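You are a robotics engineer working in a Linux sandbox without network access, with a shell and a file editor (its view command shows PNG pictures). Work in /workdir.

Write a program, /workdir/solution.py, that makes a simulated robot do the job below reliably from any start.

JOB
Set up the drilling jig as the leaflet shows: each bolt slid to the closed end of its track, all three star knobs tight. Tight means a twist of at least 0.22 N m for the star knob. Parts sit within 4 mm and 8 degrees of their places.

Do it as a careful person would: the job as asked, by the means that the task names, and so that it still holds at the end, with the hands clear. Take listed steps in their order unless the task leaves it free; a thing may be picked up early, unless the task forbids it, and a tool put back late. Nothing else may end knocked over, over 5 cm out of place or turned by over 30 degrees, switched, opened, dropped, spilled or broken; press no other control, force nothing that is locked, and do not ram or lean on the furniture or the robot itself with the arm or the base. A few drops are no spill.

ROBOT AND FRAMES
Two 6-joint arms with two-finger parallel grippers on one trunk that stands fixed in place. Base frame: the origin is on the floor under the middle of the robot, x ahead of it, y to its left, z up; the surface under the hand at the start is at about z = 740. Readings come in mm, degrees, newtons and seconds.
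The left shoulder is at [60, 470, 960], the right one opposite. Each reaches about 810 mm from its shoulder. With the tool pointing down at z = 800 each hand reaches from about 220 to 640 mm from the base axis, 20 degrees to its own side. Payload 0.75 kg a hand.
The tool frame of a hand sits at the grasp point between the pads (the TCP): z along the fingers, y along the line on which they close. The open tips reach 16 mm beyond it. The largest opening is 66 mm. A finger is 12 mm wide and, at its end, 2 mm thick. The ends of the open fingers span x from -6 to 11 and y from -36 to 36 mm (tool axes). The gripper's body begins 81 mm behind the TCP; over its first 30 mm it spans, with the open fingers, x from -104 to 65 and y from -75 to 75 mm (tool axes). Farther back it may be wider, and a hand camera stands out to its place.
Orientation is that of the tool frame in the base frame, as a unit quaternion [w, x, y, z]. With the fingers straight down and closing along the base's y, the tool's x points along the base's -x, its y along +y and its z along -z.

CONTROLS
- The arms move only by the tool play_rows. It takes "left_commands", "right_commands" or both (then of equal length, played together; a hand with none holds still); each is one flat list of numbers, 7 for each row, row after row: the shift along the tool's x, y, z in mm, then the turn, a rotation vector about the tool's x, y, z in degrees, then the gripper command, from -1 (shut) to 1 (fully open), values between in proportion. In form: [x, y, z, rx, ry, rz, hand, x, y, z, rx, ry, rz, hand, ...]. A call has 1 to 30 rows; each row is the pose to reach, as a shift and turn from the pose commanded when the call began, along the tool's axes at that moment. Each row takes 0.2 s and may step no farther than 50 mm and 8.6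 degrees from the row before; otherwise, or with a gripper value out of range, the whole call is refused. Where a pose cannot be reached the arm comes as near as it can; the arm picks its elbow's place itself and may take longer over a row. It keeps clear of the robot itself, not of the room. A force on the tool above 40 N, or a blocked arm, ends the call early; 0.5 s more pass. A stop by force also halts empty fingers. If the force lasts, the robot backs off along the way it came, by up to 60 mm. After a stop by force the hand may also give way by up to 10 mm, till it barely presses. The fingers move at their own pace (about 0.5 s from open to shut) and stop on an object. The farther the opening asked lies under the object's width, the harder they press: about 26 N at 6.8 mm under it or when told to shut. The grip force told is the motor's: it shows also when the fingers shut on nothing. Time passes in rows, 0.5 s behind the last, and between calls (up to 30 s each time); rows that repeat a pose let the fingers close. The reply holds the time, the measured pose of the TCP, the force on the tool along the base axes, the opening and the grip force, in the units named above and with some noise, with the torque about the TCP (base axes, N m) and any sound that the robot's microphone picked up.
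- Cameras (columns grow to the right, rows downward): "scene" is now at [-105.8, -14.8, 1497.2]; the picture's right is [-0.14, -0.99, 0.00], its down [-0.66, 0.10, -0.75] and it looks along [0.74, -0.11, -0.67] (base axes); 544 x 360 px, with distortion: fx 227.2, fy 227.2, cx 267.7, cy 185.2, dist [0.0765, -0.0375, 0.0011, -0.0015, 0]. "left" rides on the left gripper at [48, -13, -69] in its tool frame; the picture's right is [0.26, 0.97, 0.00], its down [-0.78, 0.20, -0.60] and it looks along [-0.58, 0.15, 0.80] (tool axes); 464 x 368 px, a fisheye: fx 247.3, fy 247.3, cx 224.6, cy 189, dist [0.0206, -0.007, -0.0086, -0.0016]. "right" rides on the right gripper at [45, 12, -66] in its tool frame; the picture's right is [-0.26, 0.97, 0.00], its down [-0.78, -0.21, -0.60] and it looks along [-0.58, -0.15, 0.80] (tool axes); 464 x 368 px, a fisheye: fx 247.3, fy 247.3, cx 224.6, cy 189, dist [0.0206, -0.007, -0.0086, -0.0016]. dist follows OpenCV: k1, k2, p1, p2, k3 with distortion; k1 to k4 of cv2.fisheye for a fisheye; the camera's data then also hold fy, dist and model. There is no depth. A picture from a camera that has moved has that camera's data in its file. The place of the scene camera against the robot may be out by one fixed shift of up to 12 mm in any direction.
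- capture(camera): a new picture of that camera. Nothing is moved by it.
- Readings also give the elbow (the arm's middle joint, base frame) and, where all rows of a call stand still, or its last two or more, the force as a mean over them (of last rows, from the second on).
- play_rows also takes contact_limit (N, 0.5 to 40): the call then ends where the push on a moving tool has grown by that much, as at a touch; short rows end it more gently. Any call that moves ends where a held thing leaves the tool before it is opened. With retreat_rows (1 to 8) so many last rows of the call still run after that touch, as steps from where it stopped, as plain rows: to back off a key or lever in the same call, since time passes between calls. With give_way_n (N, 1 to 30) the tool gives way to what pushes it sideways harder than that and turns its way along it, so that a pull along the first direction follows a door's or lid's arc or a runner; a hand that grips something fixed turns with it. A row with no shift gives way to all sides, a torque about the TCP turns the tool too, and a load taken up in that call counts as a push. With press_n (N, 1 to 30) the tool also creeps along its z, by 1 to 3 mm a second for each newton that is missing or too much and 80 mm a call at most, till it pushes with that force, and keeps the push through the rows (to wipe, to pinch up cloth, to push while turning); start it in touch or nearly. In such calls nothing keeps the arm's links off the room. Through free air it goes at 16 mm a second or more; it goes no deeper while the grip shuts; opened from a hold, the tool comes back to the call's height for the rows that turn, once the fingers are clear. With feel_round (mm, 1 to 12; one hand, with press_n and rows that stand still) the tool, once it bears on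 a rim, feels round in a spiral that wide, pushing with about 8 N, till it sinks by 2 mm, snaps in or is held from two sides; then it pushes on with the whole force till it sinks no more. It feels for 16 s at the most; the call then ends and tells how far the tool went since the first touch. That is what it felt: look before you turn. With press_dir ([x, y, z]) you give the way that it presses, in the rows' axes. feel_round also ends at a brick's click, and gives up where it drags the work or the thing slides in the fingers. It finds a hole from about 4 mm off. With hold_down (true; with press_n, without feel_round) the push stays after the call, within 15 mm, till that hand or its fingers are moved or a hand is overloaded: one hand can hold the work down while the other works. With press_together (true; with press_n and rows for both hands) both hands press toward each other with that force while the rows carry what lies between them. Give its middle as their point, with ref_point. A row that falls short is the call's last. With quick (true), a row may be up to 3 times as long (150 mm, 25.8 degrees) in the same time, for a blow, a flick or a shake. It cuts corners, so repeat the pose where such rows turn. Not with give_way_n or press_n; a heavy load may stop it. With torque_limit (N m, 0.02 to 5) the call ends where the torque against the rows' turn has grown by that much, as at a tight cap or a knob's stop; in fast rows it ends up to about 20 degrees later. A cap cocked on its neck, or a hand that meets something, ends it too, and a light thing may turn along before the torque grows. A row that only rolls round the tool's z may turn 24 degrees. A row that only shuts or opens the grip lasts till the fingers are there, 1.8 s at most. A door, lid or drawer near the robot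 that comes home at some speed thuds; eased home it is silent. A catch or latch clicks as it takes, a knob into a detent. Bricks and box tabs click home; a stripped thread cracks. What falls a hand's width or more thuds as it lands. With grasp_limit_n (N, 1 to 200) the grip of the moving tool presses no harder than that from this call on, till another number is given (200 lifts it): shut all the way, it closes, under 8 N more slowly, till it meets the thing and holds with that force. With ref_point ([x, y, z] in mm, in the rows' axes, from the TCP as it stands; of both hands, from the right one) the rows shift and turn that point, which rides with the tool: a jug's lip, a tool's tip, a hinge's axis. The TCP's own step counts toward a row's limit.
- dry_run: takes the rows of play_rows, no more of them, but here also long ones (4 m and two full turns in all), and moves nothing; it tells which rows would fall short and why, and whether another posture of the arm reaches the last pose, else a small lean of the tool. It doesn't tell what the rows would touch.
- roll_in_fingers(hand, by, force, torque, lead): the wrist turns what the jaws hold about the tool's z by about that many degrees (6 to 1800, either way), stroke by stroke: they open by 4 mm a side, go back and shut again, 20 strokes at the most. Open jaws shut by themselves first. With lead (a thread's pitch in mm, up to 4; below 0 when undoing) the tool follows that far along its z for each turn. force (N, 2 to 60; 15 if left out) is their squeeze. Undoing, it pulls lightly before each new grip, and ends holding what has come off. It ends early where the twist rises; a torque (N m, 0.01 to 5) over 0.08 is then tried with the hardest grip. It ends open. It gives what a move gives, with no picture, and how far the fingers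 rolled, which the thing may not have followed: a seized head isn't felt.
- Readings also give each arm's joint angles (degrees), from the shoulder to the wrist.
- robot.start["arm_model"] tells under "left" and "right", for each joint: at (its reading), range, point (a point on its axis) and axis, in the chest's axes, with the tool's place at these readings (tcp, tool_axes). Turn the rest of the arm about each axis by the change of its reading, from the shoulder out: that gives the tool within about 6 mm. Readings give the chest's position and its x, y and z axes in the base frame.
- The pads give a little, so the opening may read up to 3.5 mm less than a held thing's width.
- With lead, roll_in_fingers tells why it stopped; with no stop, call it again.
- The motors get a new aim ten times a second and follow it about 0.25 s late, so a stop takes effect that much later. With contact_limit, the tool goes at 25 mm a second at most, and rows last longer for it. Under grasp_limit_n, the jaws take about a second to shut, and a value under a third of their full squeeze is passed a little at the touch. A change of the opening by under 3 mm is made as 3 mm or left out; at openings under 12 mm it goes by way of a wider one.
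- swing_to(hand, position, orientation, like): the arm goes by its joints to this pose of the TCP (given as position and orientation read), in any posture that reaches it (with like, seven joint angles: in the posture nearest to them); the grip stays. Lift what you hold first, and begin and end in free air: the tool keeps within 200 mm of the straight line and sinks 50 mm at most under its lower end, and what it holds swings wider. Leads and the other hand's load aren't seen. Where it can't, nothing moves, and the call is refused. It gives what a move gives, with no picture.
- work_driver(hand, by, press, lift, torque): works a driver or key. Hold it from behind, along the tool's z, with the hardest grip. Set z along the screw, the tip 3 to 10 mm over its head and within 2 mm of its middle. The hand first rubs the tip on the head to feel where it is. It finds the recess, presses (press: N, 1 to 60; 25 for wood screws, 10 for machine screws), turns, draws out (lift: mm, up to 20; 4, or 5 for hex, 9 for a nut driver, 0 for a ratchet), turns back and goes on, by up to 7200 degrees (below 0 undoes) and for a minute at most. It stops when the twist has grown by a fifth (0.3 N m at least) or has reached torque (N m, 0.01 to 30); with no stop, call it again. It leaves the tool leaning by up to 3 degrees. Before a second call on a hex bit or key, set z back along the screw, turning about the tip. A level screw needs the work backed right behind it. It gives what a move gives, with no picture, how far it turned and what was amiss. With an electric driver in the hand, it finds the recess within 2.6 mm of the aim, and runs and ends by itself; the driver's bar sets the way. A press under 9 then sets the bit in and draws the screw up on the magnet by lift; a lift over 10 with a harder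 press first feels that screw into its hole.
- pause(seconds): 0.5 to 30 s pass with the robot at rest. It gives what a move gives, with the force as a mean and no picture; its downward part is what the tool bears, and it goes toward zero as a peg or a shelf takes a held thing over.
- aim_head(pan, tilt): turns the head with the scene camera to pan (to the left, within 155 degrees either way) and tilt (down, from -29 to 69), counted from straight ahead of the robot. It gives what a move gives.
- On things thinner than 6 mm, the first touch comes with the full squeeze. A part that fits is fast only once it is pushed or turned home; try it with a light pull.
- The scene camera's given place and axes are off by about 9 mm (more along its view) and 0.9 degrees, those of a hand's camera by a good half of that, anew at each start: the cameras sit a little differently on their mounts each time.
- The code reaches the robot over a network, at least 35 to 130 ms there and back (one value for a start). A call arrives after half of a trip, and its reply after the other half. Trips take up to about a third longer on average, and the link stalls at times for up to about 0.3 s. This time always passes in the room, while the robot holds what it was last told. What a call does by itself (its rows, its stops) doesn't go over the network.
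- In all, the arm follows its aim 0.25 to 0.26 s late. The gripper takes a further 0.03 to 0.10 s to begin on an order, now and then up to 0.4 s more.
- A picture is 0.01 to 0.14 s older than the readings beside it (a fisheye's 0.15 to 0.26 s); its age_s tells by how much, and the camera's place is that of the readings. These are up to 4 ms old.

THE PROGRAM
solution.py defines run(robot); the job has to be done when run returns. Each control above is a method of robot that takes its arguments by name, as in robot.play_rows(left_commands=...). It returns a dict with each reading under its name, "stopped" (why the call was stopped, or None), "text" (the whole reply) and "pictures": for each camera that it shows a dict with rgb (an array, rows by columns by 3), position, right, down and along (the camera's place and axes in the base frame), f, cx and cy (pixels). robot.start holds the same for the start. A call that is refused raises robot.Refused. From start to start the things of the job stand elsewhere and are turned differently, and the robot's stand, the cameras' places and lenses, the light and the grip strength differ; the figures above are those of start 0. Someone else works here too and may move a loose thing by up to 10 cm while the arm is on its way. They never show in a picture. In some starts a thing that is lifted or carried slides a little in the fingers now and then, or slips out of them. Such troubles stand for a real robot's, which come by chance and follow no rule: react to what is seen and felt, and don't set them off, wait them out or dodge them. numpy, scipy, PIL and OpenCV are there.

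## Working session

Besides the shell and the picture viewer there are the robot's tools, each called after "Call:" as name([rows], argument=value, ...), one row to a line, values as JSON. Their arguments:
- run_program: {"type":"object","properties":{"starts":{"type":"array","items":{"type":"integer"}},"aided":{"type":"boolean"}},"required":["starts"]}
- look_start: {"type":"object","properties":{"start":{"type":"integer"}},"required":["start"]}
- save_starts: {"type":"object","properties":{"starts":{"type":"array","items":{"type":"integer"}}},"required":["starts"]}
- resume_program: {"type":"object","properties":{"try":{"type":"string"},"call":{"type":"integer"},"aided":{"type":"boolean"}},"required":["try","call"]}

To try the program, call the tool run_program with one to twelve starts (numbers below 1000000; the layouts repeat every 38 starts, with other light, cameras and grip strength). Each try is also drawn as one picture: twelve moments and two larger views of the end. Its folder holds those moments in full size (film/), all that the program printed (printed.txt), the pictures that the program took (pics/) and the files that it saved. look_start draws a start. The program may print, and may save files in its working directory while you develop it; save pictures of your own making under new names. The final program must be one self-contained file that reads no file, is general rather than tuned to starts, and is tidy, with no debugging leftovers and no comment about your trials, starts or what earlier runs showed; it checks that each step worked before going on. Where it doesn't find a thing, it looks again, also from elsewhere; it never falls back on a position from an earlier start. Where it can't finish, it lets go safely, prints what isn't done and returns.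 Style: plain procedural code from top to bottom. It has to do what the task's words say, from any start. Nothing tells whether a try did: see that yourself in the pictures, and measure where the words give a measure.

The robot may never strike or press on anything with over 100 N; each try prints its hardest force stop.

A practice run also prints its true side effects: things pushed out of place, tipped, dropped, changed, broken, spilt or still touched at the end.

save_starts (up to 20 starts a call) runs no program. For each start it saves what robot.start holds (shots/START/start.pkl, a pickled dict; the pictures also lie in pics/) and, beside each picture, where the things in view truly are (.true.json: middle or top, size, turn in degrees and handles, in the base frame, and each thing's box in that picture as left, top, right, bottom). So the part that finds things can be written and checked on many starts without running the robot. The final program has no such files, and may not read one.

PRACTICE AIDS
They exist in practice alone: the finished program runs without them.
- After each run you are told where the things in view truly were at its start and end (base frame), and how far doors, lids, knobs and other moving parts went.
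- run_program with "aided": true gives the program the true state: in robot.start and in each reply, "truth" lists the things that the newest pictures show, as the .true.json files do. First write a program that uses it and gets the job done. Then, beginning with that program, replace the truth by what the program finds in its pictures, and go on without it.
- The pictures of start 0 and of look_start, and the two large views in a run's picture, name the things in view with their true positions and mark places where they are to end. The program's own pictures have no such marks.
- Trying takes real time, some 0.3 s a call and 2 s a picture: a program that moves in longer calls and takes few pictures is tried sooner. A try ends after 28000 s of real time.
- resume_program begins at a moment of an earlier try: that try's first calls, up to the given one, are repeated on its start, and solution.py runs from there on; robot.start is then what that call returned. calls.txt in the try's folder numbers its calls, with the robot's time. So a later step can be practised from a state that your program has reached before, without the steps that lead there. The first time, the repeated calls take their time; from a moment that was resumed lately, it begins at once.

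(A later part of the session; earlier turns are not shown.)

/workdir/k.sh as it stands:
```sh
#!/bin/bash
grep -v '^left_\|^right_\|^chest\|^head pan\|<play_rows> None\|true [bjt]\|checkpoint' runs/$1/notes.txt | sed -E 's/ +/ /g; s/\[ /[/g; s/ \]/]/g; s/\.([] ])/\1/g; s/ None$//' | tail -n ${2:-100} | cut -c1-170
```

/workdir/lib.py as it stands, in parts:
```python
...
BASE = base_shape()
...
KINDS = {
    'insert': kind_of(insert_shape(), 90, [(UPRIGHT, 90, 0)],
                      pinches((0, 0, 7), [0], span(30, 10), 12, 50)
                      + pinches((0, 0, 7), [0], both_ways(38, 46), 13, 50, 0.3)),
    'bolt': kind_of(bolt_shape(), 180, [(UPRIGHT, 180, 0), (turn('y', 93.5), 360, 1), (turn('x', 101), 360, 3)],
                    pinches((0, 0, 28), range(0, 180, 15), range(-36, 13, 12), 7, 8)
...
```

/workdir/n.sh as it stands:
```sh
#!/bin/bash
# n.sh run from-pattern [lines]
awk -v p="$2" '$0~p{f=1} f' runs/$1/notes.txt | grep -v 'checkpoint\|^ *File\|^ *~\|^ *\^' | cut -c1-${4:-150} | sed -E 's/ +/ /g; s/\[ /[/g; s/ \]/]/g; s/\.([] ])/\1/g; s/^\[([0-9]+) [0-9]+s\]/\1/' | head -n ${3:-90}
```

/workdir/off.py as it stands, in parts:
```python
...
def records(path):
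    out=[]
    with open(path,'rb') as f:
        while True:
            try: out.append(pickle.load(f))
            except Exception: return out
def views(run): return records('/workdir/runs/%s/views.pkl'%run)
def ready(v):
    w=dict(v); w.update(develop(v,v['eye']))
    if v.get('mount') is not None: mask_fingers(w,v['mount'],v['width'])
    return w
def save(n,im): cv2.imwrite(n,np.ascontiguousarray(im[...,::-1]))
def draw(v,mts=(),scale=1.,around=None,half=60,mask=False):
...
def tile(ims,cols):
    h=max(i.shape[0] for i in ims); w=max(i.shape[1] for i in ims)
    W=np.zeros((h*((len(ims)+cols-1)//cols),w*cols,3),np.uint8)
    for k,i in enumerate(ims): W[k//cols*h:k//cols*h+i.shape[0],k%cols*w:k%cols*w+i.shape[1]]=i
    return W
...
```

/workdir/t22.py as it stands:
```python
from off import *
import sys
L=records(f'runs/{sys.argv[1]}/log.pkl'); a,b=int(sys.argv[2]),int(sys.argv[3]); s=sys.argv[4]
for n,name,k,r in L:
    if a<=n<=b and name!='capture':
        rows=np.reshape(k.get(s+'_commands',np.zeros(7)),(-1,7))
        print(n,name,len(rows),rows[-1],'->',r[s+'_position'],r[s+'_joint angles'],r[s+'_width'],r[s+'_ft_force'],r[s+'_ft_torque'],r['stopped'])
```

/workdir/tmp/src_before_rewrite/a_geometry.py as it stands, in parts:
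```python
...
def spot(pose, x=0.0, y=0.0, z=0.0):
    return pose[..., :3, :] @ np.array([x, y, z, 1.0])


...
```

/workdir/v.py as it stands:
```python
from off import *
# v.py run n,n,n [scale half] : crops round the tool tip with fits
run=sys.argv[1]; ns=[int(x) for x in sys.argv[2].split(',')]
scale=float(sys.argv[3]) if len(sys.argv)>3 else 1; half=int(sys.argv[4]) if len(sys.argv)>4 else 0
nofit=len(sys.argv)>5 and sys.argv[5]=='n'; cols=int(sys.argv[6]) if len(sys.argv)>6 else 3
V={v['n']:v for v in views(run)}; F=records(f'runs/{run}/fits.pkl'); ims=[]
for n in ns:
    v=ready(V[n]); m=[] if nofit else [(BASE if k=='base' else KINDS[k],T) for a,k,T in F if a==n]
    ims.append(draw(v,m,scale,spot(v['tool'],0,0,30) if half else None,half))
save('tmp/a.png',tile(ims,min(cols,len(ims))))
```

```bash
cd /workdir; python t22.py 028_start4 106 122 left | cut -c1-330; python v.py 028_start4 107,115,121,131 1 0 y 2
```

```text
106 play_rows 19 [ 357.  -160.3 -134.3   41.8    4.6   95.7   -1. ] -> [342.3, -161.5, 837.5] [65.6, 68.0, 0.0, 22.4, 1.2, 62.4, 5.1] 6.3 [-14.2, 31.9, 6.2] [-0.08, -0.05, 0.06] None
108 play_rows 5 [13.4  0.5 22.9  0.1  0.9  0.9 -1. ] -> [342.0, -161.5, 829.5] [65.6, 68.4, 0.0, 23.1, 1.3, 61.5, 4.6] 6.3 [-7.3, 18.9, 10.6] [0.11, 0.16, 0.07] None
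109 play_rows 1 [11.9  1.6 17.4 -0.1  1.1  0.5 -1. ] -> [339.1, -155.3, 797.4] [65.6, 69.2, 0.0, 27.1, 1.4, 58.6, 3.8] 6.3 [-5.8, 11.5, 7.6] [0.08, -0.01, 0.08] None
110 play_rows 1 [ 2.7 -1.2  0.1 -0.   1.  -0.6 -1. ] -> [338.9, -151.5, 792.4] [65.5, 69.1, 0.0, 27.9, 1.2, 58.9, 4.2] 6.3 [-10.0, 23.8, 7.1] [-0.06, -0.08, -0.01] None
111 play_rows 1 [ 0.7 -1.8 -0.1  0.   0.4  0.2 -1. ] -> [336.8, -148.8, 790.7] [65.5, 69.1, 0.0, 28.1, 1.5, 59.6, 4.1] 6.3 [-13.8, 30.7, 3.0] [-0.09, -0.09, 0.01] None
112 play_rows 1 [ 2.3 -1.4  2.9  0.   0.4  0.2 -1. ] -> [334.7, -146.9, 790.8] [65.6, 69.0, 0.0, 28.0, 1.5, 60.6, 4.2] 6.3 [-10.0, 22.8, -1.4] [-0.15, -0.09, -0.03] None
113 play_rows 3 [ 5.4  0.2 -4.8 -0.1  1.9 -0.  -1. ] -> [332.1, -142.5, 789.7] [65.7, 68.4, 0.0, 29.1, 1.6, 61.4, 4.2] 6.3 [-2.8, 7.1, -1.6] [-0.12, -0.09, -0.02] None
114 play_rows 1 [-20.4  -1.   -1.    0.3  -5.9   0.3  -1. ] -> [340.9, -152.6, 790.9] [65.5, 69.0, 0.0, 28.7, 1.0, 57.5, 4.1] 6.3 [-4.5, 10.6, -2.8] [0.18, 0.0, 0.05] None
116 play_rows 2 [11.9 -0.2 14.9 -0.   1.6 -0.  -1. ] -> [341.5, -154.7, 791.0] [65.4, 69.2, 0.0, 28.5, 1.2, 56.8, 4.0] 6.3 [-13.9, 29.4, 4.0] [-0.16, -0.01, -0.01] None
117 play_rows 1 [-0.5  0.5 -0.  -0.2 -0.1 -0.8 -1. ] -> [341.3, -154.8, 789.9] [65.5, 69.3, 0.0, 28.5, 1.3, 56.6, 4.1] 6.3 [7.9, -16.7, 0.0] [0.15, 0.14, 0.01] stopped in row 1 (left hand): the force on the tool passed its limit at 40 N (the readings are from after the stop); the commanded pose is now the measured one
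118 play_rows 25 [ 218.2  323.6 -133.7   29.7    1.5   67.8   -1. ] -> [341.6, -137.0, 789.6] [64.7, 67.4, 0.0, 31.1, 1.5, 60.2, 2.0] 6.3 [-7.4, 18.5, 0.3] [0.18, 0.04, -0.06] stopped in row 4 (left hand): the force on the tool passed its limit at 40 N (the readings are from after the stop); the commanded pose is now the measure
119 play_rows 24 [ 220.5  310.5 -109.3   27.4   -2.7   67.5   -1. ] -> [337.7, -124.0, 788.9] [64.2, 66.1, 0.0, 33.2, 2.7, 62.9, -2.6] 6.3 [-7.5, 17.8, 0.8] [0.12, 0.08, -0.05] stopped in row 5 (left hand): the force on the tool passed its limit at 40 N (the readings are from after the stop); the commanded pose is now the measur
120 play_rows 24 [231.8 293.5 -95.9  24.4  -6.   65.   -1. ] -> [495.3, 203.7, 795.7] [21.8, 50.5, 0.0, 65.5, 26.0, 76.7, -124.5] 6.2 [-8.2, 1.2, -1.5] [-0.12, -0.26, -0.01] None
122 play_rows 8 [27.7  0.1  2.5 -1.   2.4 -1.2 -1. ] -> [503.1, 203.7, 794.3] [21.7, 51.4, 0.0, 63.9, 25.5, 76.5, -124.4] 6.2 [-18.2, 1.9, 13.6] [-0.11, 0.22, -0.03] None
```

View /workdir/tmp/a.png

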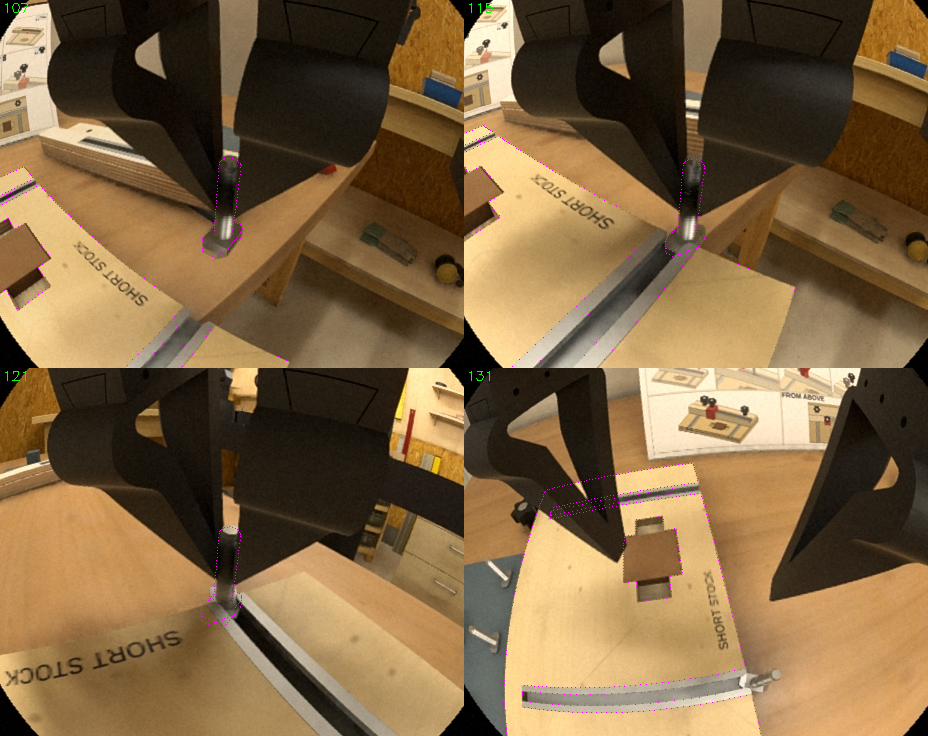

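```bash
cd /workdir; for s in 1 5 6 8 9; do echo "== $s"; grep -h 'STEP the .* bolt\|entered\|in track\|PRINT\|take bolt\|push ' runs/028_start$s/notes.txt | sed -E 's/ +/ /g; s/\[ /[/g; s/ \]/]/g; s/\.([] ])/\1/g; s/^\[([0-9]+) [0-9]+s\]/\1/' | cut -c1-100 | head -42; done; sed -n '/^def strain/,/^def /p' src/a_geometry.py
```

```text
== 1
129 STEP the first bolt
129 take bolt left cost 0.0 grip 18 lean 0.68 to None
154 entered [-0.2 -18.3 1.2 0.5 -0.9 0.1]
156 push 0 0.01 2.0
158 in track [0.1 -159.9 0 -0.4 0 0] 0.56
174 in track [-0 0.2 -0 0.4 -0 -0] 0.31
174 STEP the second bolt
174 take bolt left cost 0.57 grip 31 lean 23.65 to None
200 entered [0.4 15.3 0.4 -1.2 0.2 -0]
202 push 0 0.39 24.08
204 in track [0.1 -163.5 0 -0.1 0 0] 0.56
220 in track [-0.1 1.5 0 0.1 -0.1 0] 0.31
481 STEP the third bolt
481 take bolt left cost 1.03 grip 1 lean 24.32 to None
506 entered [-1.3 16 8.5 0.2 0.3 0.3]
521 entered [-3.2 4.1 3.1 -1.4 -0.5 -0.4]
536 entered [-3.1 7.1 1 -1.3 -1.8 -0.9]
553 entered [-1.1 11.9 0 -1 0.2 0.2]
555 push 0 0.58 24.08
558 in track [-0.1 -192.1 -0 0.2 -0.1 0] 0.32
575 in track [0.1 1.7 -0 0.1 0.1 0] 0.38
721 PRINT Trouble: the stop does not go on
729 STEP the third bolt
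729 push 0 0.39 12.16
731 in track [0.1 -2.8 -0.1 -0.7 0.1 0] 0.48
744 in track [-0.1 1.1 0 0.1 -0.1 -0] 0.51
870 PRINT The jig is set up.
== 5
112 STEP the first bolt
112 take bolt left cost 0.0 grip 3 lean 0.73 to None
136 entered [0.6 14.7 0.7 -0.1 -0.2 -0.1]
138 push 0 0.08 12.16
140 in track [-0.3 -163.6 -0.1 0.4 -0.3 -0] 0.57
156 in track [-0.1 -0.2 -0 0.2 -0.2 -0] 0.27
156 in track [-0.1 -0.2 -0 0.2 -0.2 -0] 0.27
156 PRINT Trouble: the first bolt is not in its track
168 STEP the first bolt
168 take bolt left cost 0.0 grip 58 lean 0.82 to None
191 entered [0.3 -15.4 3.5 0 0.1 0.3]
205 entered [-2.5 0 -3.2 1 0.8 2.1]
219 entered [0.1 -17.8 3.4 -0.6 -0.1 0.1]
221 push 0 0.09 12.16
223 in track [-0.2 -160.7 -0.1 0.4 -0.3 -0] 0.57
239 in track [-0.3 -18.4 -0.1 0.3 -0.5 0] 0.39
252 in track [-0.3 -5.8 -0.1 0.1 -0.4 0] 0.54
264 PRINT Trouble: the left arm was stopped (stopped in row 2 (left hand): the force on the tool pas
297 STEP the first bolt
297 push 0 0.51 2.0
299 in track [-0 -0.1 -0 -0.3 -0 0] 0.48
299 STEP the second bolt
299 take bolt left cost 0.0 grip 58 lean 2.42 to None
323 entered [0.5 17.9 0.9 -0 0.4 -0.1]
325 push 0 0.01 2.0
327 in track [0.2 -161.4 -0.1 -0 0.2 0] 0.62
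343 in track [-0 0.6 0 -0.1 -0 -0] 0.68
380 PRINT Trouble: the fence sticks on its way down
381 PRINT Trouble: the right arm was stopped (stopped in row 14 (right hand): the arm was blocked; t
437 STEP the first bolt
437 push 0 0.57 2.0
439 in track [0.1 -0.3 0.1 0.2 0.2 0] 0.56
439 STEP the second bolt
439 push 0 0.51 2.0
442 in track [-0.1 1.3 0 0.1 -0.2 0] 0.4
447 PRINT Trouble: a fence is not where it was
459 STEP the first bolt
459 push 0 0.56 2.0
463 in track [0.1 -0.4 0.1 0 0.2 0] 0.61
463 STEP the second bolt
463 push 0 inf 36.05
463 PRINT Trouble: the second bolt cannot be reached
== 6
116 STEP the first bolt
116 take bolt left cost 4.0 grip 28 lean 0.31 to (array([345., 20., 766]), 0)
127 take bolt right cost 0.0 grip 3 lean 0.0 to None
154 entered [1.4 15.7 0.5 -0.1 -2.1 0.3]
156 push 1 0.01 2.0
158 in track [-0.1 -162.8 -0.1 0.1 -0.2 0] 0.57
174 in track [0 0.7 0 0.1 0 0] 0.59
174 STEP the second bolt
174 take bolt left cost 2.13 grip 20 lean 36.37 to None
198 entered [-0.9 14.3 8.9 -0.3 -0.5 -0.7]
212 entered [-0.9 1.7 2.8 -1 0.2 -3.7]
225 entered [1.2 15.6 9.6 -2.9 -0.6 0.6]
236 entered [2.1 18 9.3 -0.6 0.2 0]
248 entered [-1 1.6 1.9 -0.2 0.8 -2.8]
260 entered [0.8 16.4 9.3 -2.7 0.2 0.6]
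261 PRINT Trouble: the second bolt does not enter its track
269 STEP the first bolt
269 push 0 0.51 2.0
272 in track [0.1 -0.9 0 0.2 0.1 -0] 0.53
272 STEP the second bolt
272 take bolt left cost 1.11 grip 16 lean 24.03 to None
295 entered [-2.6 0.8 -11.4 0.6 1.5 -4.3]
308 entered [0.6 4 6.9 -0.2 -0.4 -1.3]
324 entered [0.4 14.9 2 -0.4 -0.2 -0]
326 push 0 0.4 24.08
328 in track [-0.1 -164.2 0.1 -0 -0.3 0] 0.49
345 in track [-0.2 0.7 0.1 -0 -0.3 0] 0.58
575 STEP the third bolt
575 take bolt left cost 0.0 grip 18 lean 0.85 to None
598 entered [0 -16.6 0.3 0.3 1.1 -0]
600 push 0 0.19 2.0
602 in track [0.1 -184.2 -0.1 0.1 0.1 -0] 0.4
618 in track [0.2 0.5 -0.1 0 0.3 0] 0.46
735 PRINT Trouble: the third knob is not on its bolt
788 PRINT Trouble: no knob can be brought to its place
838 PRINT Trouble: no knob can be brought to its place
888 PRINT Trouble: no knob can be brought to its place
938 PRINT Trouble: no knob can be brought to its place
988 PRINT Trouble: no knob can be brought to its place
1038 PRINT Trouble: no knob can be brought to its place
1088 PRINT Trouble: no knob can be brought to its place
1138 PRINT Trouble: no knob can be brought to its place
== 8
129 STEP the first bolt
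129 take bolt left cost 1.99 grip 50 lean 35.29 to None
154 entered [-0.2 10.8 0 0.2 -0.4 0.5]
173 entered [-0.3 11.1 -0.5 0.6 -0.3 0.1]
175 push 0 1.51 36.05
177 in track [-0 -164.4 0 -0 -0 -0] 0.23
177 in track [0.4 -32.6 -0 0.1 0.3 0] 0.35
191 in track [0 1.9 -0 0 0 0] 0.04
191 in track [0.2 -122.3 -0 0 0.1 0] 0.16
191 PRINT Trouble: the first bolt is not in its track
205 STEP the first bolt
205 take bolt left cost 1.98 grip 50 lean 35.53 to None
229 entered [-0.4 -3.5 4.8 0.9 0.6 1]
245 entered [-0.3 -3.7 3.1 0.2 0.9 1.7]
259 entered [-0 -12.3 0.5 0.6 0.4 -0]
261 push 0 1.55 36.05
263 in track [-0.1 -166.5 0 -0.2 0.1 -0] 0.41
279 in track [0.2 1 -0 0 0.2 0] 0.37
279 STEP the second bolt
279 take bolt left cost 0.15 grip 27 lean 12.59 to None
304 entered [0.5 -12.1 0.6 0.4 0 0.2]
306 push 0 0.01 2.0
308 in track [-0.1 -168.6 0 0.1 -0 -0] 0.25
308 in track [-0.1 -168.6 0 0.1 -0 -0] 0.25
308 PRINT Trouble: the second bolt is not in its track
320 STEP the first bolt
320 push 1 0.51 2.0
324 in track [0.2 0 0 -0.8 0.3 0] 0.46
324 STEP the second bolt
324 take bolt left cost 8.23 grip 93 lean 46.23 to (array([491., 20., 766]), 0)
328 take bolt left cost 15.01 grip 100 lean 9.0 to (array([378.4, 155 , 751.5]), 101)
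330 take bolt left cost 8.17 grip 93 lean 46.0 to (array([491., 20., 766]), 0)
332 take bolt left cost 15.01 grip 100 lean 8.98 to (array([378.4, 155 , 751.5]), 101)
334 take bolt left cost 8.33 grip 93 lean 46.01 to (array([491., 20., 766]), 0)
336 take bolt left cost 15.01 grip 100 lean 8.97 to (array([378.4, 155 , 751.5]), 101)
338 take bolt left cost 8.2 grip 93 lean 46.0 to (array([491., 20., 766]), 0)
340 take bolt left cost 15.01 grip 100 lean 8.96 to (array([378.4, 155 , 751.5]), 101)
342 take bolt left cost 8.25 grip 93 lean 46.01 to (array([491., 20., 766]), 0)
344 take bolt left cost 15.01 grip 100 lean 9.0 to (array([378.4, 155 , 751.5]), 101)
346 take bolt left cost 8.24 grip 93 lean 46.01 to (array([491., 20., 766]), 0)
348 take bolt left cost 15.01 grip 100 lean 9.0 to (array([378.4, 155 , 751.5]), 101)
350 PRINT Trouble: the bolt could not be taken
== 9
82 PRINT Trouble: no insert can be brought to its place
135 STEP the first bolt
135 take bolt left cost 0.0 grip 38 lean 0.9 to None
165 entered [-0.6 -12.7 -0.2 0.5 0.6 -0]
167 push 0 0.01 2.0
169 in track [0.3 -165.2 0.1 -0.3 0 0.1] 0.58
185 in track [-0 0.5 -0 0.2 -0 -0] 0.44
185 STEP the second bolt
185 take bolt left cost 3.06 grip 10 lean 38.19 to None
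209 entered [-0.7 0.3 -4.4 0.7 -1.2 -1.4]
223 entered [1.3 -15.2 1.3 0.6 -0.8 -0.3]
225 push 1 0.51 2.0
228 in track [-0.3 -163.8 0.1 -0 -0 -0.1] 0.55
245 in track [0 0.8 -0 0.2 0 0] 0.48
284 PRINT Trouble: a knob is not where it was
431 PRINT Trouble: the second knob is not on its bolt
568 PRINT Trouble: the base is not where it was
695 PRINT Trouble: the second knob does not go on
809 PRINT Trouble: the right arm was stopped (stopped in row 1 (right hand): the force on the tool p
881 PRINT Trouble: the right arm was stopped (stopped in row 1 (right hand): the force on the tool p
951 PRINT Trouble: the right arm was stopped (stopped in row 1 (right hand): the force on the tool p
1020 PRINT Trouble: the right arm was stopped (stopped in row 1 (right hand): the force on the tool 
1115 PRINT Trouble: the right arm was stopped (stopped in row 1 (right hand): the force on the tool 
1183 PRINT Trouble: the right arm was stopped (stopped in row 1 (right hand): the force on the tool 
1212 PRINT Trouble: the right arm was stopped (stopped in row 1 (right hand): the force on the tool 
1236 PRINT Trouble: the right arm was stopped (stopped in row 1 (right hand): the force on the tool 
1257 PRINT Trouble: the right arm was stopped (stopped in row 1 (right hand): the force on the tool 
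1278 PRINT Trouble: the right arm was stopped (stopped in row 1 (right hand): the force on the tool 
1360 PRINT Trouble: the right arm was stopped (stopped in row 4 (right hand): the force on the tool 
1366 PRINT Not done: the second knob, the third bolt, the stop, the third knob
def strain(arm, poses):
    """How awkward tool poses are for an arm: 0 is easy, infinite is out of reach."""
    q = joints_for(arm, poses)
    margin = np.minimum(q - JOINT_LOW, JOINT_HIGH - q)
    cost = (np.maximum(1 - margin / [10, 6, 20, 70, 20, 40], 0) ** 2).sum(-1)
    return np.where((margin > 0).all(-1), cost, np.inf)
```

```bash
cd /workdir; cat > w.py <<'EOF'
from off import *
# w.py scale half fit cols run:n run:n ... : crops round the last fitted thing
scale=float(sys.argv[1]); half=int(sys.argv[2]); show=sys.argv[3]=='y'; cols=int(sys.argv[4]); ims=[]
for a in sys.argv[5:]:
    run,ns=a.split(':')
    V={v['n']:v for v in views(run)}; F=records(f'runs/{run}/fits.pkl')
    for n in map(int,ns.split(',')):
        v=ready(V[n]); f=[(k,T) for a,k,T in F if a==n]
        m=[(BASE if k=='base' else KINDS[k],T) for k,T in f]
        c=[spot(T,*KINDS[k]['middle']) for k,T in f if k!='base']
        ims.append(draw(v,m if show else [],scale,(c[-1] if c else spot(v['tool'],0,0,30)) if half else None,half))
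save('tmp/a.png',tile(ims,min(cols,len(ims))))
EOF
python w.py 2.5 60 n 4 028_start5:140,156 028_start8:177,191,263,279,308 028_start1:174; cat src/c_vision.py; grep -n "JOINT_LOW\b" src/a_geometry.py | head -3
```

```text
# ---------------------------------------------------------------- pictures and fitting

CHANNELS = np.array([[1 / 3, 1 / 3, 1 / 3], [0.5, 0.5, -1], [1, -1, 0]], np.float32)


def given_place(picture):
    """The camera's pose as the robot reports it."""
    pose = shift(*picture['position'])
    u, _, v = np.linalg.svd(np.array([picture['right'], picture['down'], picture['along']]).T)
    pose[:3, :3] = u @ v
    return pose


def project(view, points):
    """Pixels of points given in the camera's frame."""
    x, y, z = np.moveaxis(points, -1, 0)
    k = [float(c) for c in view['dist']]
    if view['model'] == 'fisheye':
        r = np.sqrt(x * x + y * y) + 1e-6
        angle = np.minimum(np.arctan2(r, z), 1.35)
        a2 = angle * angle
        scale = angle * (1 + a2 * (k[0] + a2 * (k[1] + a2 * (k[2] + a2 * k[3])))) / r
        u, v = x * scale, y * scale
    else:
        a, b = x / z, y / z
        r2 = np.minimum(a * a + b * b, 3)
        scale = 1 + r2 * (k[0] + r2 * (k[1] + r2 * k[4]))
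        u = a * scale + 2 * k[2] * a * b + k[3] * (r2 + 2 * a * a)
        v = b * scale + k[2] * (r2 + 2 * b * b) + 2 * k[3] * a * b
    return np.stack([view['f'] * u + view['cx'], view['fy'] * v + view['cy']], -1)


def pixels(view, points):
    return project(view, apply(inv(view['eye']), points))


def sample(image, uv):
    return cv2.remap(image, np.ascontiguousarray(uv, np.float32), None, cv2.INTER_LINEAR)


def develop(picture, eye):
    """A view: the picture with its camera's pose, its brightness, yellow and red, and their slopes."""
    view = {key: picture[key] for key in ('rgb', 'f', 'fy', 'cx', 'cy', 'dist', 'model')}
    image = cv2.GaussianBlur(picture['rgb'].astype(np.float32), (0, 0), 0.7)
    level = 8 * (cv2.GaussianBlur(image, (0, 0), 3) + 25)
    view['slopes'] = [cv2.Sobel(image, cv2.CV_32F, a, 1 - a) / level @ CHANNELS.T for a in (1, 0)]
    view['tone'] = np.log(image + 25) @ CHANNELS.T
    view['eye'] = eye
    view['free'] = np.zeros(image.shape[:2], np.float32)
    view['free'][2:-2, 2:-2] = 1
    if view['model'] == 'fisheye':
        v, u = np.indices(image.shape[:2])
        view['free'][np.hypot(u - view['cx'], v - view['cy']) > 248] = 0
    return view


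def mask_fingers(view, mount, width):
    outline = np.array([[-45, 12, -100], [-26, 6, -50], [-2, -0.6, 16.8], [10.5, -0.6, 16.8], [17, 14, -15],
                        [24, 45, -42], [40, 130, -70], [-45, 130, -100]], float)
    dense = np.concatenate([np.linspace(a, b, 12) for a, b in zip(outline, np.roll(outline, -1, 0))])
    for s in (-1, 1):
        uv = project(view, apply(inv(mount), (dense + [0, width / 2, 0]) * [1, s, 1]))
        cv2.fillPoly(view['free'], [np.round(uv).astype(np.int32)], 0)


def blocked(points, rays, length, solids):
    """Whether the rays from the points run through one of the solids within that length."""
    hit = np.zeros(len(points), bool)
    for planes in solids:
        rate = rays @ planes[:, :3].T
        reach = -(points @ planes[:, :3].T + planes[:, 3] + 0.25) / np.where(np.abs(rate) < 1e-9, 1e-9, rate)
        enter = np.where(rate <= -1e-9, reach, 0).max(1)
        hit |= np.maximum(enter, 0) < np.minimum(np.where(rate > -1e-9, reach, 1e9).min(1), length)
    return hit


def showing(view, model, pose, screens=()):
    """The edge points of a shape that a camera can see: place, direction across, tint and length."""
    eye = spot(inv(pose) @ view['eye'])
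    facing = np.einsum('mfk,mk->mf', model['faces'], eye - model['at'])
    crease = (facing > 0).all(1)
    sharp = (model['faces'][:, 0] * model['faces'][:, 1]).sum(1) < 0.5
    keep = np.nonzero(~(facing < 0).all(1) & (~crease | sharp))[0]
    at, crease, plain = model['at'][keep], crease[keep], ~model['faces'][keep].any((1, 2))
    far = norm(eye - at, axis=1)
    rays = (eye - at) / far[:, None]
    crease |= ~plain & blocked(at, -rays, 1e3, model['solids'])
    across = np.cross(model['along'][keep], rays)
    length = norm(across, axis=1) * view['f'] / far
    across = unit(across) * np.where((across * model['inward'][keep]).sum(1) < 0, -1, 1)[:, None]
    weight = np.minimum(length / 4, 1.5) * np.where(crease, model['creases'], 1)
    seen = (weight > 0) & ~blocked(at, rays, far, model['solids'] + [planes @ pose for planes in screens])
    return at[seen], across[seen], (model['tint'][keep] * ~crease[:, None])[seen], weight[seen]


def trace(view, uv, normals, tints, reach):
    """For each point, how far along its normal the likeliest edge lies, and how clear that edge is."""
    steps = span(np.ceil(2 * reach) / 2 + 0.5, 0.5)
    probes = uv[:, None] + steps[:, None] * normals[:, None]
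    du, dv = (sample(slope, probes) for slope in view['slopes'])
    nu, nv = normals[:, 0, None, None], normals[:, 1, None, None]
    over, along, signed = du * nu + dv * nv, dv * nu - du * nv, tints.any(1)[:, None]
    rise = np.where(signed, (over * tints[:, None]).sum(2), norm(over, axis=2))
    skew = np.where(signed, np.abs((along * tints[:, None]).sum(2)), norm(along, axis=2))
    strength = np.maximum(rise - 1.2 * skew, 0) * (sample(view['free'], probes) > 0.5)
    peak = (rise[:, 1:-1] >= rise[:, :-2]) & (rise[:, 1:-1] > rise[:, 2:])
    merit = peak * (strength / (strength + 0.06))[:, 1:-1] * np.exp(-(steps[1:-1] / reach) ** 2)
    row, k = np.arange(len(uv)), merit.argmax(1) + 1
    a, b, c = rise[row, k - 1], rise[row, k], rise[row, k + 1]
    offset = steps[k] + 0.5 * np.clip(0.5 * (a - c) / np.minimum(a - 2 * b + c, -1e-9), -0.5, 0.5)
    found = (strength[row, k] * (merit.max(1) > 0)) ** 2
    return offset, found / (found + 0.025 ** 2)


def refine(views, model, pose, spread, reaches=(8, 5, 3, 2, 2), expected=None, screens=()):
    """Fit a shape to the edges in some views.

    The pose is believed to lie within spread (mm and degrees along its own axes) of the expected one.
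    The result holds the pose, the fit's information and the share of the edges that was found, on the
    whole and in the worst parts of the outline.
    """
    expected = pose if expected is None else expected
    prior = np.diag(1 / np.square(spread)) if np.ndim(spread) == 1 else spread
    for reach in reaches:
        rows = [np.zeros((0, 10))]
        for view in views:
            at, across, tints, weight = showing(view, model, pose, screens)
            camera = inv(view['eye']) @ pose
            uv = project(view, apply(camera, at))
            free = sample(view['free'], uv[None])[0] > 0.9 if len(at) else []
            if not np.any(free):
                continue
            at, across, tints, weight, uv = at[free], across[free], tints[free], weight[free], uv[free]
            rates = np.stack([project(view, apply(camera, at + 0.05 * e)) - uv for e in np.eye(3)], 1) / 0.05
            sight = unit(at - spot(inv(camera)))
            tangent = unit(np.einsum('mk,mku->mu', np.cross(across, sight), rates))
            normals = tangent[:, ::-1] * [1, -1]
            pull = np.einsum('mku,mu->mk', rates, normals)
            sign = np.sign((pull * across).sum(1))[:, None]
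            offset, clear = trace(view, uv, normals * sign, tints, reach)
            bearing = np.arctan2(*(uv - uv.mean(0)).T)
            rows.append(np.c_[pull * sign, np.radians(np.cross(at, pull * sign)), offset, clear, weight, bearing])
        rows = np.concatenate(rows)
        slope, (offset, clear, weight, bearing) = rows[:, :6], rows[:, 6:].T
        step, home = np.zeros(6), gap(pose, expected)
        for scale in np.geomspace(reach / 2, max(0.35, reach / 8), 6):
            trust = weight * clear / (1 + ((slope @ step - offset) / scale) ** 2) / max(scale, 0.5) ** 2 / 8
            information = slope.T @ (slope * trust[:, None])
            step = np.linalg.solve(information + prior, slope.T @ (trust * offset) + prior @ home)
        pose = pose @ nudge(step)
    found, order = weight * clear * np.exp(-(slope @ step - offset) ** 2), np.argsort(bearing)
    sector = (7.999 * np.cumsum(weight[order]) / (weight.sum() + 1e-9)).astype(int)
    shares = np.sort(np.bincount(sector, found[order], 8)) * 8 / (weight.sum() + 2)
    return {'pose': pose, 'match': shares.mean(), 'all round': shares[:3].mean(), 'information': information}


def belief(pose, point, spread, frame=np.eye(4)):
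    """How firmly a pose is believed, from the spread of one of its points and of its attitude along a frame's axes."""
    axes, lever = frame[:3, :3].T @ pose[:3, :3], np.radians(np.cross(np.eye(3), point)).T
    rates = np.block([[axes, axes @ lever], [np.zeros((3, 3)), axes]]) / np.array(spread, float)[:, None]
    return rates.T @ rates


def sweep(views, model, poses, shifts, width, count, screens=()):
    """Score each pose at each shift by the contrast across its edges; return the best few that differ."""
    scores = np.zeros((len(poses), len(shifts)))
    for score, pose in zip(scores, poses):
        seen = np.zeros(len(shifts))
        total = 0.0
        for view in views:
            at, across, tints, weight = showing(view, model, pose, screens)
            if not len(at):
                continue
            chosen = np.searchsorted(np.cumsum(weight), (np.arange(48) + 0.5) / 48 * weight.sum())
            at, across, tints = at[chosen], across[chosen], tints[chosen].astype(np.float32)
            camera = inv(view['eye'])
            probes = apply(camera @ pose, np.r_[at + width * across, at - width * across]).astype(np.float32)
            uv = project(view, probes + (shifts @ camera[:3, :3].T).astype(np.float32)[:, None])
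            tone, free = sample(view['tone'], uv), sample(view['free'], uv)
            step, free = tone[:, :48] - tone[:, 48:], free[:, :48] * free[:, 48:]
            rise = np.where(tints.any(1), np.einsum('smk,mk->sm', step, tints),
                            np.sqrt(np.einsum('smk,smk->sm', step, step)) - 0.04)
            score += (free * rise / (np.abs(rise) + 0.12)).sum(1)
            seen += free.sum(1)
            total += 48
        score /= np.maximum(seen, 0.5 * total + 1)
    best, origins = [], np.array([pose[:3, 3] for pose in poses])[:, None] + shifts
    turns = np.array([pose[:3, :3].ravel() for pose in poses])
    for _ in range(count):
        p, s = np.unravel_index(scores.argmax(), scores.shape)
        best.append((scores[p, s], shift(*shifts[s]) @ poses[p]))
        alike = norm(turns - turns[p], axis=1) < 0.6
        scores[alike[:, None] & (norm(origins - origins[p, s], axis=2) < 3 * width)] = -1
    return best


def search(views, model, poses, shifts, width, spread, count=4, reaches=(10, 6, 4, 3, 2, 2), screens=()):
    """The best fit of a shape that starts from one of many coarse guesses."""
    fits = [refine(views, model, pose, spread, reaches, screens=screens)
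            for _, pose in sweep(views, model, poses, shifts, width, count, screens)]
    return max(fits, key=lambda fit: fit['match'])


97:JOINT_LOW = np.array([-120, -60, 25, -150, 14, -168])
139:    margin = np.minimum(q - JOINT_LOW, JOINT_HIGH - q)
```

View /workdir/tmp/a.png

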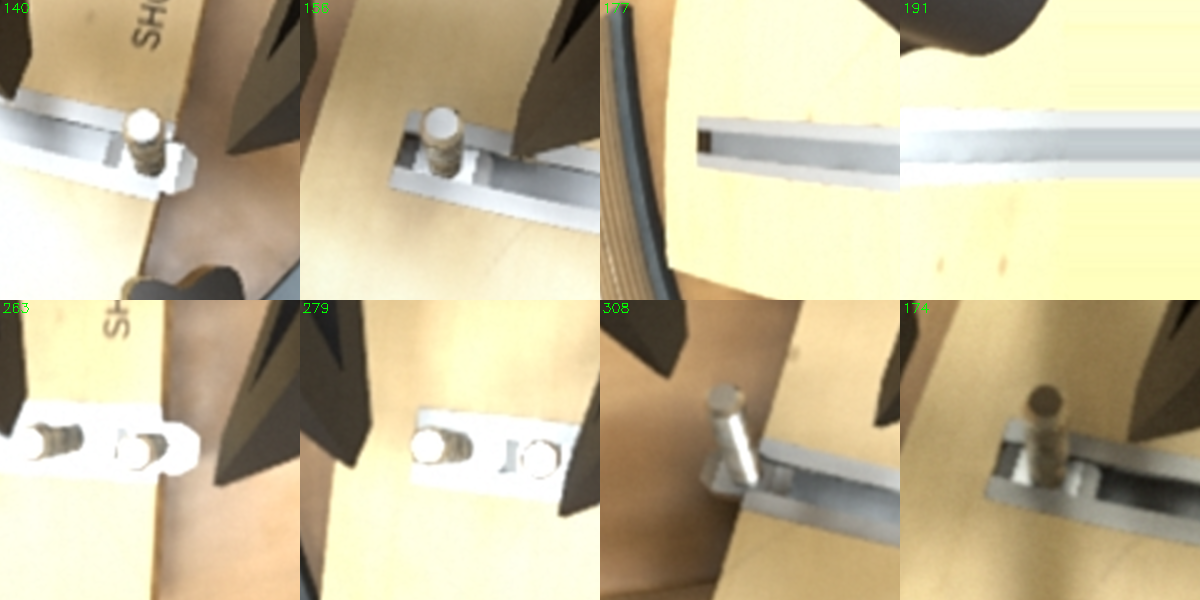

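```bash
cd /workdir; ./n.sh 028_start6 'STEP the third knob' 75 130 | grep -v ' base \| fence \| stop \[' ; echo; ./n.sh 028_start9 'STEP the second knob' 150 130 | grep -v ' base \| fence ' | head -70
```

```text
683 STEP the third knob
683 take knob left cost 0.04 grip 0 lean 1.63 to None
685 loose knob True [456.4 345.7 767.6] moved [0.5 -1 -2.7 -1.1 1.3 -0.3] m 0.77 tilt 0.15
693 took True w 35.7
695 load knob w 35.7 moved [1.5 -0.2 0.1 -0.5 -0.9 -0.5] m 0.77
700 load knob w 35.7 moved [0.1 -0 -0.1 -0.2 -0.1 0.1] m 0.77
700 hover 0 0 0 [-1.3 -0.7 2.2 -0.1 -0.1 0.2]
701 sink [0.2 -0.1 1.4 0.1 -0.5 -0.2] -3.11
702 sink [1.2 -0.7 1 -0.1 -0.6 -0.2] -1.02
704 sink [0.1 0.4 -3 0.1 -0.5 -0.2] -2.51
705 sink [0.3 0.1 -4.5 -0.1 -0.6 -0.2] -1.53
706 pressing [0.9 0.9 6.3 -0.1 -0.6 -0.2] -0.73 -122.15
710 knob [1.3 1.1 5 -0.2 0.7 13.6] 0.68 [-0.3 0.3]
714 hold [0.2 -0.5 -3.5 -0.2 -0.2 0] to go -0.32 idle 0.07
716 stroke 140.04 0.07 35.7
719 knob [0.5 0.2 4.4 0.2 0.9 41.9] 0.66 [0.1 0.2]
723 hold [-0.7 1.2 -0 0.3 0 0] to go 0.03 idle 0.09
725 stroke 140.2 0.05 35.7
728 knob [-0.3 -0.1 3.1 0.1 0.6 44.7] 0.59 [-0.6 0.2]
730 hold [0 0.3 -0.6 0.2 0.2 0.1] to go -0.66 idle 0.11
732 stroke 140.74 0.06 35.7
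735 knob [1.9 -0.4 -1.5 -0.1 -0.1 7.2] 0.13 [1.4 -5.9]
735 PRINT Trouble: the third knob is not on its bolt
748 parts fe 0.73 kn 0.82 kn 0.73 bo 0.66 bo 0.54 bo 0.75 st 0.88 in 0.88
762 parts fe 0.73 kn 0.82 kn 0.73 bo 0.66 bo 0.54 bo 0.75 st 0.88 in 0.88
775 parts fe 0.73 kn 0.82 kn 0.73 bo 0.66 bo 0.54 bo 0.75 st 0.88 in 0.88
788 parts fe 0.73 kn 0.82 kn 0.73 bo 0.66 bo 0.54 bo 0.75 st 0.88 in 0.88
788 place cost 0.68 staying 0.15
788 STEP the third knob
788 PRINT Trouble: no knob can be brought to its place
799 parts fe 0.73 kn 0.82 kn 0.73 bo 0.66 bo 0.54 bo 0.75 st 0.88 in 0.88
812 parts fe 0.73 kn 0.82 kn 0.73 bo 0.66 bo 0.54 bo 0.75 st 0.88 in 0.88
825 parts fe 0.73 kn 0.82 kn 0.73 bo 0.66 bo 0.54 bo 0.75 st 0.88 in 0.88
838 parts fe 0.73 kn 0.82 kn 0.73 bo 0.66 bo 0.54 bo 0.75 st 0.88 in 0.88
838 place cost 0.66 staying 0.15
838 STEP the third knob
838 PRINT Trouble: no knob can be brought to its place
849 parts fe 0.73 kn 0.82 kn 0.73 bo 0.66 bo 0.54 bo 0.75 st 0.88 in 0.88
862 parts fe 0.73 kn 0.82 kn 0.73 bo 0.66 bo 0.54 bo 0.75 st 0.88 in 0.88
875 parts fe 0.73 kn 0.82 kn 0.73 bo 0.66 bo 0.54 bo 0.75 st 0.88 in 0.88
888 parts fe 0.73 kn 0.82 kn 0.73 bo 0.66 bo 0.54 bo 0.75 st 0.88 in 0.88
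888 place cost 0.66 staying 0.15
888 STEP the third knob
888 PRINT Trouble: no knob can be brought to its place
899 parts fe 0.73 kn 0.82 kn 0.73 bo 0.66 bo 0.54 bo 0.75 st 0.88 in 0.88

395 STEP the second knob
395 take knob left cost 4.17 grip 0 lean 0.65 to (array([339., 50., 766]), 0)
397 loose knob True [442.6 226.1 766.5] moved [0.1 -0.1 -0.3 -0.3 0.3 0.2] m 0.72 tilt 0.25
401 took True w 35.6
403 load knob w 35.6 moved [0.8 -0.2 0.2 -0.1 -1.3 -0.1] m 0.75
406 take knob right cost 0.11 grip 0 lean 0.0 to None
409 loose knob True [336.4 47.5 783.4] moved [-2.8 -0.4 -1.1 0.1 0.2 0.4] m 0.86 tilt 0.2
414 took True w 33.3
416 load knob w 33.3 moved [-0.2 0.2 0.5 1.2 -0.8 -0.2] m 0.75
422 load knob w 33.3 moved [-0.1 -0.1 0.1 0.4 0.1 -0] m 0.77
422 hover 0 0 0 [-1.8 -1 -0.6 0.5 0.4 0]
425 sink [0.5 0.2 -3.6 1.1 -0.2 0.1] -3.19
426 sink [0.2 0.5 -4.7 1.1 -0.2 0.1] -1.69
427 pressing [-0.6 0.7 7 1.1 -0.3 0.1] -0.0 -46.93
431 knob [0.3 -0.9 -0.1 0.1 0.2 56.8] 0.1 [1 6.1]
431 PRINT Trouble: the second knob is not on its bolt
446 parts fe 0.78 kn 0.48 bo 0.62 bo 0.47 bo 0.72 st 0.55 in 0.54 kn 0.67
460 parts fe 0.78 kn 0.48 bo 0.62 bo 0.47 bo 0.72 st 0.55 in 0.54 kn 0.67
472 parts fe 0.78 kn 0.48 bo 0.62 bo 0.47 bo 0.72 st 0.55 in 0.54 kn 0.67
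485 parts fe 0.78 kn 0.48 bo 0.62 bo 0.47 bo 0.72 st 0.55 in 0.54 kn 0.67
485 place cost 4.16 staying 3.6
485 STEP the second knob
485 take knob left cost 4.01 grip 0 lean 0.76 to (array([339., 40., 766]), 0)
487 loose knob True [518.9 255.8 766.4] moved [0.9 -1.2 -0 -0.7 0.7 -1.4] m 0.8 tilt 0.23
491 took True w 35.6
493 load knob w 35.6 moved [-0.3 -0.2 -2.7 -0 -1.6 0.2] m 0.82
496 take knob right cost 0.02 grip 0 lean 0.0 to None
499 loose knob True [342.9 39.1 783.4] moved [-1.8 0.4 -1.1 0 0.2 0.6] m 0.84 tilt 0.19
504 took True w 35.6
506 load knob w 35.6 moved [0.4 0 0.5 -0.2 -0.8 -0.3] m 0.73
513 load knob w 35.6 moved [-0.1 -0 0.1 -0.2 0.2 0.2] m 0.73
513 hover 0 0 0 [-13.5 22.4 13 0.3 -1 -0.6]
522 load knob w 35.6 moved [-0.2 -0 0.1 -0.1 -0.1 -0] m 0.7
522 hover 0 0 0 [-18.3 22.5 12.4 0.8 -0.3 -1.5]
531 load knob w 35.6 moved [-0.2 -0 0.2 -0 0.7 -0.1] m 0.73
531 hover 1.6 0 0 [-17 22.2 12.9 0.7 -0.3 -0.6]
540 load knob w 35.6 moved [-0 -0 -0 -0.1 0.5 -0.2] m 0.76
540 hover -1.6 0 0 [-17.5 25 13 0.6 -0.2 -0.6]
549 load knob w 35.6 moved [-0.2 0 -0 0.2 1.7 0] m 0.77
549 hover 0 1.6 0 [43.4 24.8 12.3 2.3 -0.3 -1.1]
556 load knob w 35.6 moved [0.1 0 -0.1 0.2 0.5 0.2] m 0.84
556 hover 0 -1.6 0 [-13.7 -0.1 4.7 0.5 0.3 -0.2]
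563 load knob w 35.6 moved [0.6 0 -2.1 0.1 -2.2 0.1] m 0.75
563 hover 0 0 0.9 [6.4 1.3 1.8 -1.6 -0.4 0]
568 load knob w 35.6 moved [0.1 0 -0.1 0 -0.1 -0.2] m 0.78
570 load knob w 35.6 moved [0.5 0 -1.9 0.2 -2.2 -0.2] m 0.62
583 parts fe 0.78 kn 0.84 bo 0.62 bo 0.47 bo 0.72 st 0.55 in 0.54 kn 0.67
597 parts fe 0.78 kn 0.84 bo 0.62 bo 0.47 bo 0.72 st 0.55 in 0.54 kn 0.67
609 parts fe 0.78 kn 0.84 bo 0.62 bo 0.47 bo 0.72 st 0.55 in 0.54 kn 0.67
622 parts fe 0.78 kn 0.84 bo 0.62 bo 0.47 bo 0.72 st 0.55 in 0.54 kn 0.67
622 place cost 9.2 staying 7.75
622 STEP the second knob
622 take knob right cost 0.02 grip 0 lean 0.19 to None
626 loose knob True [342.8 40.7 757.4] moved [0.7 -1.7 -26 0.1 0.3 0.3] m 0.76 tilt 0.11
626 took False w 52.5
626 take knob right cost 0.01 grip 0 lean 0.11 to None
628 loose knob True [342.7 40.7 757.5] moved [0.1 0 0.1 0.1 0 0] m 0.75 tilt 0.16
633 took True w 35.6
635 load knob w 35.6 moved [-0.1 0 -3.8 -0 -3.2 -0] m 0.79
640 load knob w 35.6 moved [0.1 0 -0.1 0.1 -0.8 -0.2] m 0.7
640 hover 0 0 0 [-2.7 21.8 11.5 1.3 1 2.4]
649 load knob w 35.6 moved [-0.1 -0 0.1 -0.1 0.2 0.2] m 0.68
649 hover 0 0 0 [-4.7 25.3 9.1 1.6 -0.8 3.3]
658 load knob w 35.6 moved [0 0.1 0.1 0.2 -0.3 0.1] m 0.71
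658 hover 1.6 0 0 [4 23.7 8.9 0.7 0.2 2.5]
664 load knob w 35.6 moved [0.1 0.1 -0.1 0.1 -0.1 0] m 0.69
664 hover -1.6 0 0 [5.2 18.9 9.4 0.7 0.2 2.2]
673 load knob w 35.6 moved [-0.1 -0 -0 -0.1 0.3 -0.1] m 0.69
673 hover 0 1.6 0 [13.2 17.1 8.2 0.8 -0.2 2.9]
682 load knob w 35.6 moved [-0 -0.1 0 -0.1 0.1 -0.1] m 0.69
```

```bash
cd /workdir; awk '/^\[(23[0-9]|2[4-6][0-9]) /' runs/028_start5/notes.txt | cut -c1-150 | sed -E 's/ +/ /g'; ./n.sh 028_start5 'STEP the fence' 40 130; python t22.py 028_start5 256 265 left | cut -c1-220
```

```text
[233 362s] base [-16. 0.2 0.1 0.2 -0.1 -8.8] m 0.14
[239 368s] base [-7.6 12.3 0.3 0.3 -0.1 -5. ] m 0.62
[239 368s] in track [ -0.3 -18.4 -0.1 0.3 -0.5 0. ] 0.39
[246 375s] base [-4.6 10.2 0.1 0.3 -0.2 -2.8] m 0.54
[252 380s] base [-5.3 0.5 0.2 0.2 -0.1 -5.1] m 0.64
[252 380s] in track [-0.3 -5.8 -0.1 0.1 -0.4 0. ] 0.54
[263 389s] base [ 0.3 34.1 0.4 0.4 -0.1 -0.3] m 0.18
[264 390s] <play_rows> stopped in row 2 (left hand): the force on the tool passed its limit at 46 N (the readings are from after the stop) 
[264 390s] PRINT Trouble: the left arm was stopped (stopped in row 2 (left hand): the force on the tool passed its limit at 46 N (the readings are fro
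343 STEP the fence
343 take fence right cost 0.72 grip 8 lean 19.96 to None
346 loose fence True [495.1 -167.4 763.6] moved [2.9 -1.9 -0.4 0.2 -0.1 0.9] m 0.7 tilt 0.63
352 took True w 29.9
354 load fence w 29.9 moved [0.6 0.1 0.4 0.3 0.1 -0.3] m 0.52
354 base [1.5 -1.8 -0.5 0.1 0.1 0.6] m 0.87
360 load fence w 29.9 moved [0 0 -0 -0 -0 -0] m 0.51
360 base [-0.6 -0.3 -1.1 -0 0.2 -0.2] m 0.88
360 hover 0 0 0 [0.5 0.9 6.4 -0.4 -0.1 0.6]
363 sink [0.1 -0.7 5.8 -0.5 0.1 -0.1] -2.77
365 sink [0.8 1.5 4.8 0 -0.2 0.2] -1.23
367 sink [-0.1 -0.4 3.2 -0.5 0 0.1] -0.19
369 sink [0.1 1 1.6 -0.2 -0.1 0.1] 0.79
371 sink [0.2 1.5 0.1 -0.1 -0.1 0] 1.75
373 sink [-0.4 -0.9 -4 -0.7 0 0.1] 0.11
374 sink [-0.3 0.2 -4.5 -0.5 -0 0.1] 2.06
378 sink [-1.9 4 19.9 -0.3 -1.4 0.2] 21.37
379 sink [-0.4 6.6 19.5 0.1 -2.1 0.1] 21.02
380 sink [-0.6 7 19.5 0.2 -2.1 0.3] 20.96
380 PRINT Trouble: the fence sticks on its way down
381 <play_rows> stopped in row 14 (right hand): the arm was blocked 
381 PRINT Trouble: the right arm was stopped (stopped in row 14 (right hand): the arm was blocked; the commanded pose is no
386 base [28.3 70.7 0.3 0.2 0.4 2.2] m 0.04
395 parts kn 0.72 kn 0.62 kn 0.60 bo 0.63 bo 0.57 st 0.63 in 0.80 bo 0.32 fe 0.56
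395 place cost 12.06 staying 42.66
395 drag [370.2 26.9 740] -153.07 -> [370 126.9 740] 176.93
398 base [-0.1 1.4 0.7 0.1 0.4 -0.1] m 0.75
409 base [-0.7 -0.7 0 0.1 0.5 0.1] m 0.82
409 dragged to [371.2 26.6 740] -153.02
409 place cost 12.07 staying 42.71
409 drag [371.2 26.6 740] -153.02 -> [370 126.6 740] 176.98
411 base [0.9 0.7 0.7 0.1 0.4 -0.1] m 0.78
422 base [-0.6 -1 0.4 0.1 0.5 0.1] m 0.82
422 dragged to [370.9 26.8 740] -153.01
422 place cost 12.06 staying 42.69
422 drag [370.9 26.8 740] -153.01 -> [370 126.8 740] 176.99
424 base [0.6 1.3 0.7 0.1 0.4 -0.1] m 0.78
437 base [2.2 -0.6 -0.7 0 0.7 -0.3] m 0.67
437 dragged to [371.3 127.4 740] 176.84
437 place cost 5.05 staying 3.34
256 play_rows 1 [-5.7 -5.7 10.4  1.6 -1.2  0.   0.1] -> [525.3, 60.1, 782.3] [43.3, 68.5, 0.0, 28.1, -6.1, 77.4, -125.3] 35.8 [-5.1, 3.8, 16.0] [0.21, -0.09, -0.14] None
257 play_rows 1 [-5.7 -5.7 10.4  1.6 -1.2  0.   0.1] -> [525.2, 60.7, 782.2] [43.3, 67.7, 0.0, 29.7, -6.3, 76.4, -124.9] 35.3 [-2.4, 0.1, 17.8] [0.1, -0.19, -0.11] None
258 play_rows 1 [-5.9 -5.6 10.6  1.4 -1.5  0.7  0.1] -> [525.2, 60.7, 782.2] [43.3, 67.9, 0.0, 29.4, -6.4, 76.6, -124.9] 35.3 [-6.3, 4.4, 18.5] [0.04, -0.28, -0.08] None
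259 play_rows 2 [-2.3 -2.5  4.3  1.5 -1.1  0.9  0.1] -> [525.1, 60.8, 782.2] [43.3, 67.8, 0.0, 29.6, -6.4, 76.5, -124.9] 35.3 [-2.1, 1.6, 19.0] [0.13, -0.3, -0.02] None
260 play_rows 1 [ 9.1  9.3 -0.4 -2.7  2.6 -2.   0.1] -> [527.2, 58.8, 782.2] [43.5, 67.8, 0.0, 29.6, -7.0, 75.7, -123.2] 37.1 [-6.2, 3.6, 26.3] [0.73, 0.3, 0.04] None
261 play_rows 3 [-16.6  -4.1  -5.2   1.4  -2.1   1.5   0.1] -> [523.7, 61.5, 782.6] [43.5, 66.0, 0.0, 33.2, -6.8, 74.2, -123.5] 35.5 [13.7, -10.3, 17.4] [0.32, -0.29, -0.12] None
262 play_rows 5 [-10.2  -2.1  10.1   1.2  -1.5   1.2   0.1] -> [523.5, 61.3, 782.4] [43.5, 66.5, 0.0, 32.1, -6.7, 75.0, -124.3] 35.5 [-8.3, 10.6, 25.6] [0.41, -0.4, -0.05] None
264 play_rows 2 [  7.9  53.9   8.3 -13.8   1.3  -1.4   0.1] -> [525.7, 58.0, 782.8] [43.3, 66.6, 0.0, 32.0, -5.8, 74.0, -124.4] 36.0 [12.2, -11.9, 0.8] [-0.01, 0.0, -0.07] stopped in row 2 (left hand): the force on the t
265 play_rows 1 [0.  0.  0.  0.  0.  0.  0.5] -> [524.6, 59.0, 782.8] [43.4, 66.6, 0.0, 32.0, -6.1, 74.5, -124.4] 47.9 [4.3, -2.9, -0.2] [-0.12, -0.02, -0.02] None
```

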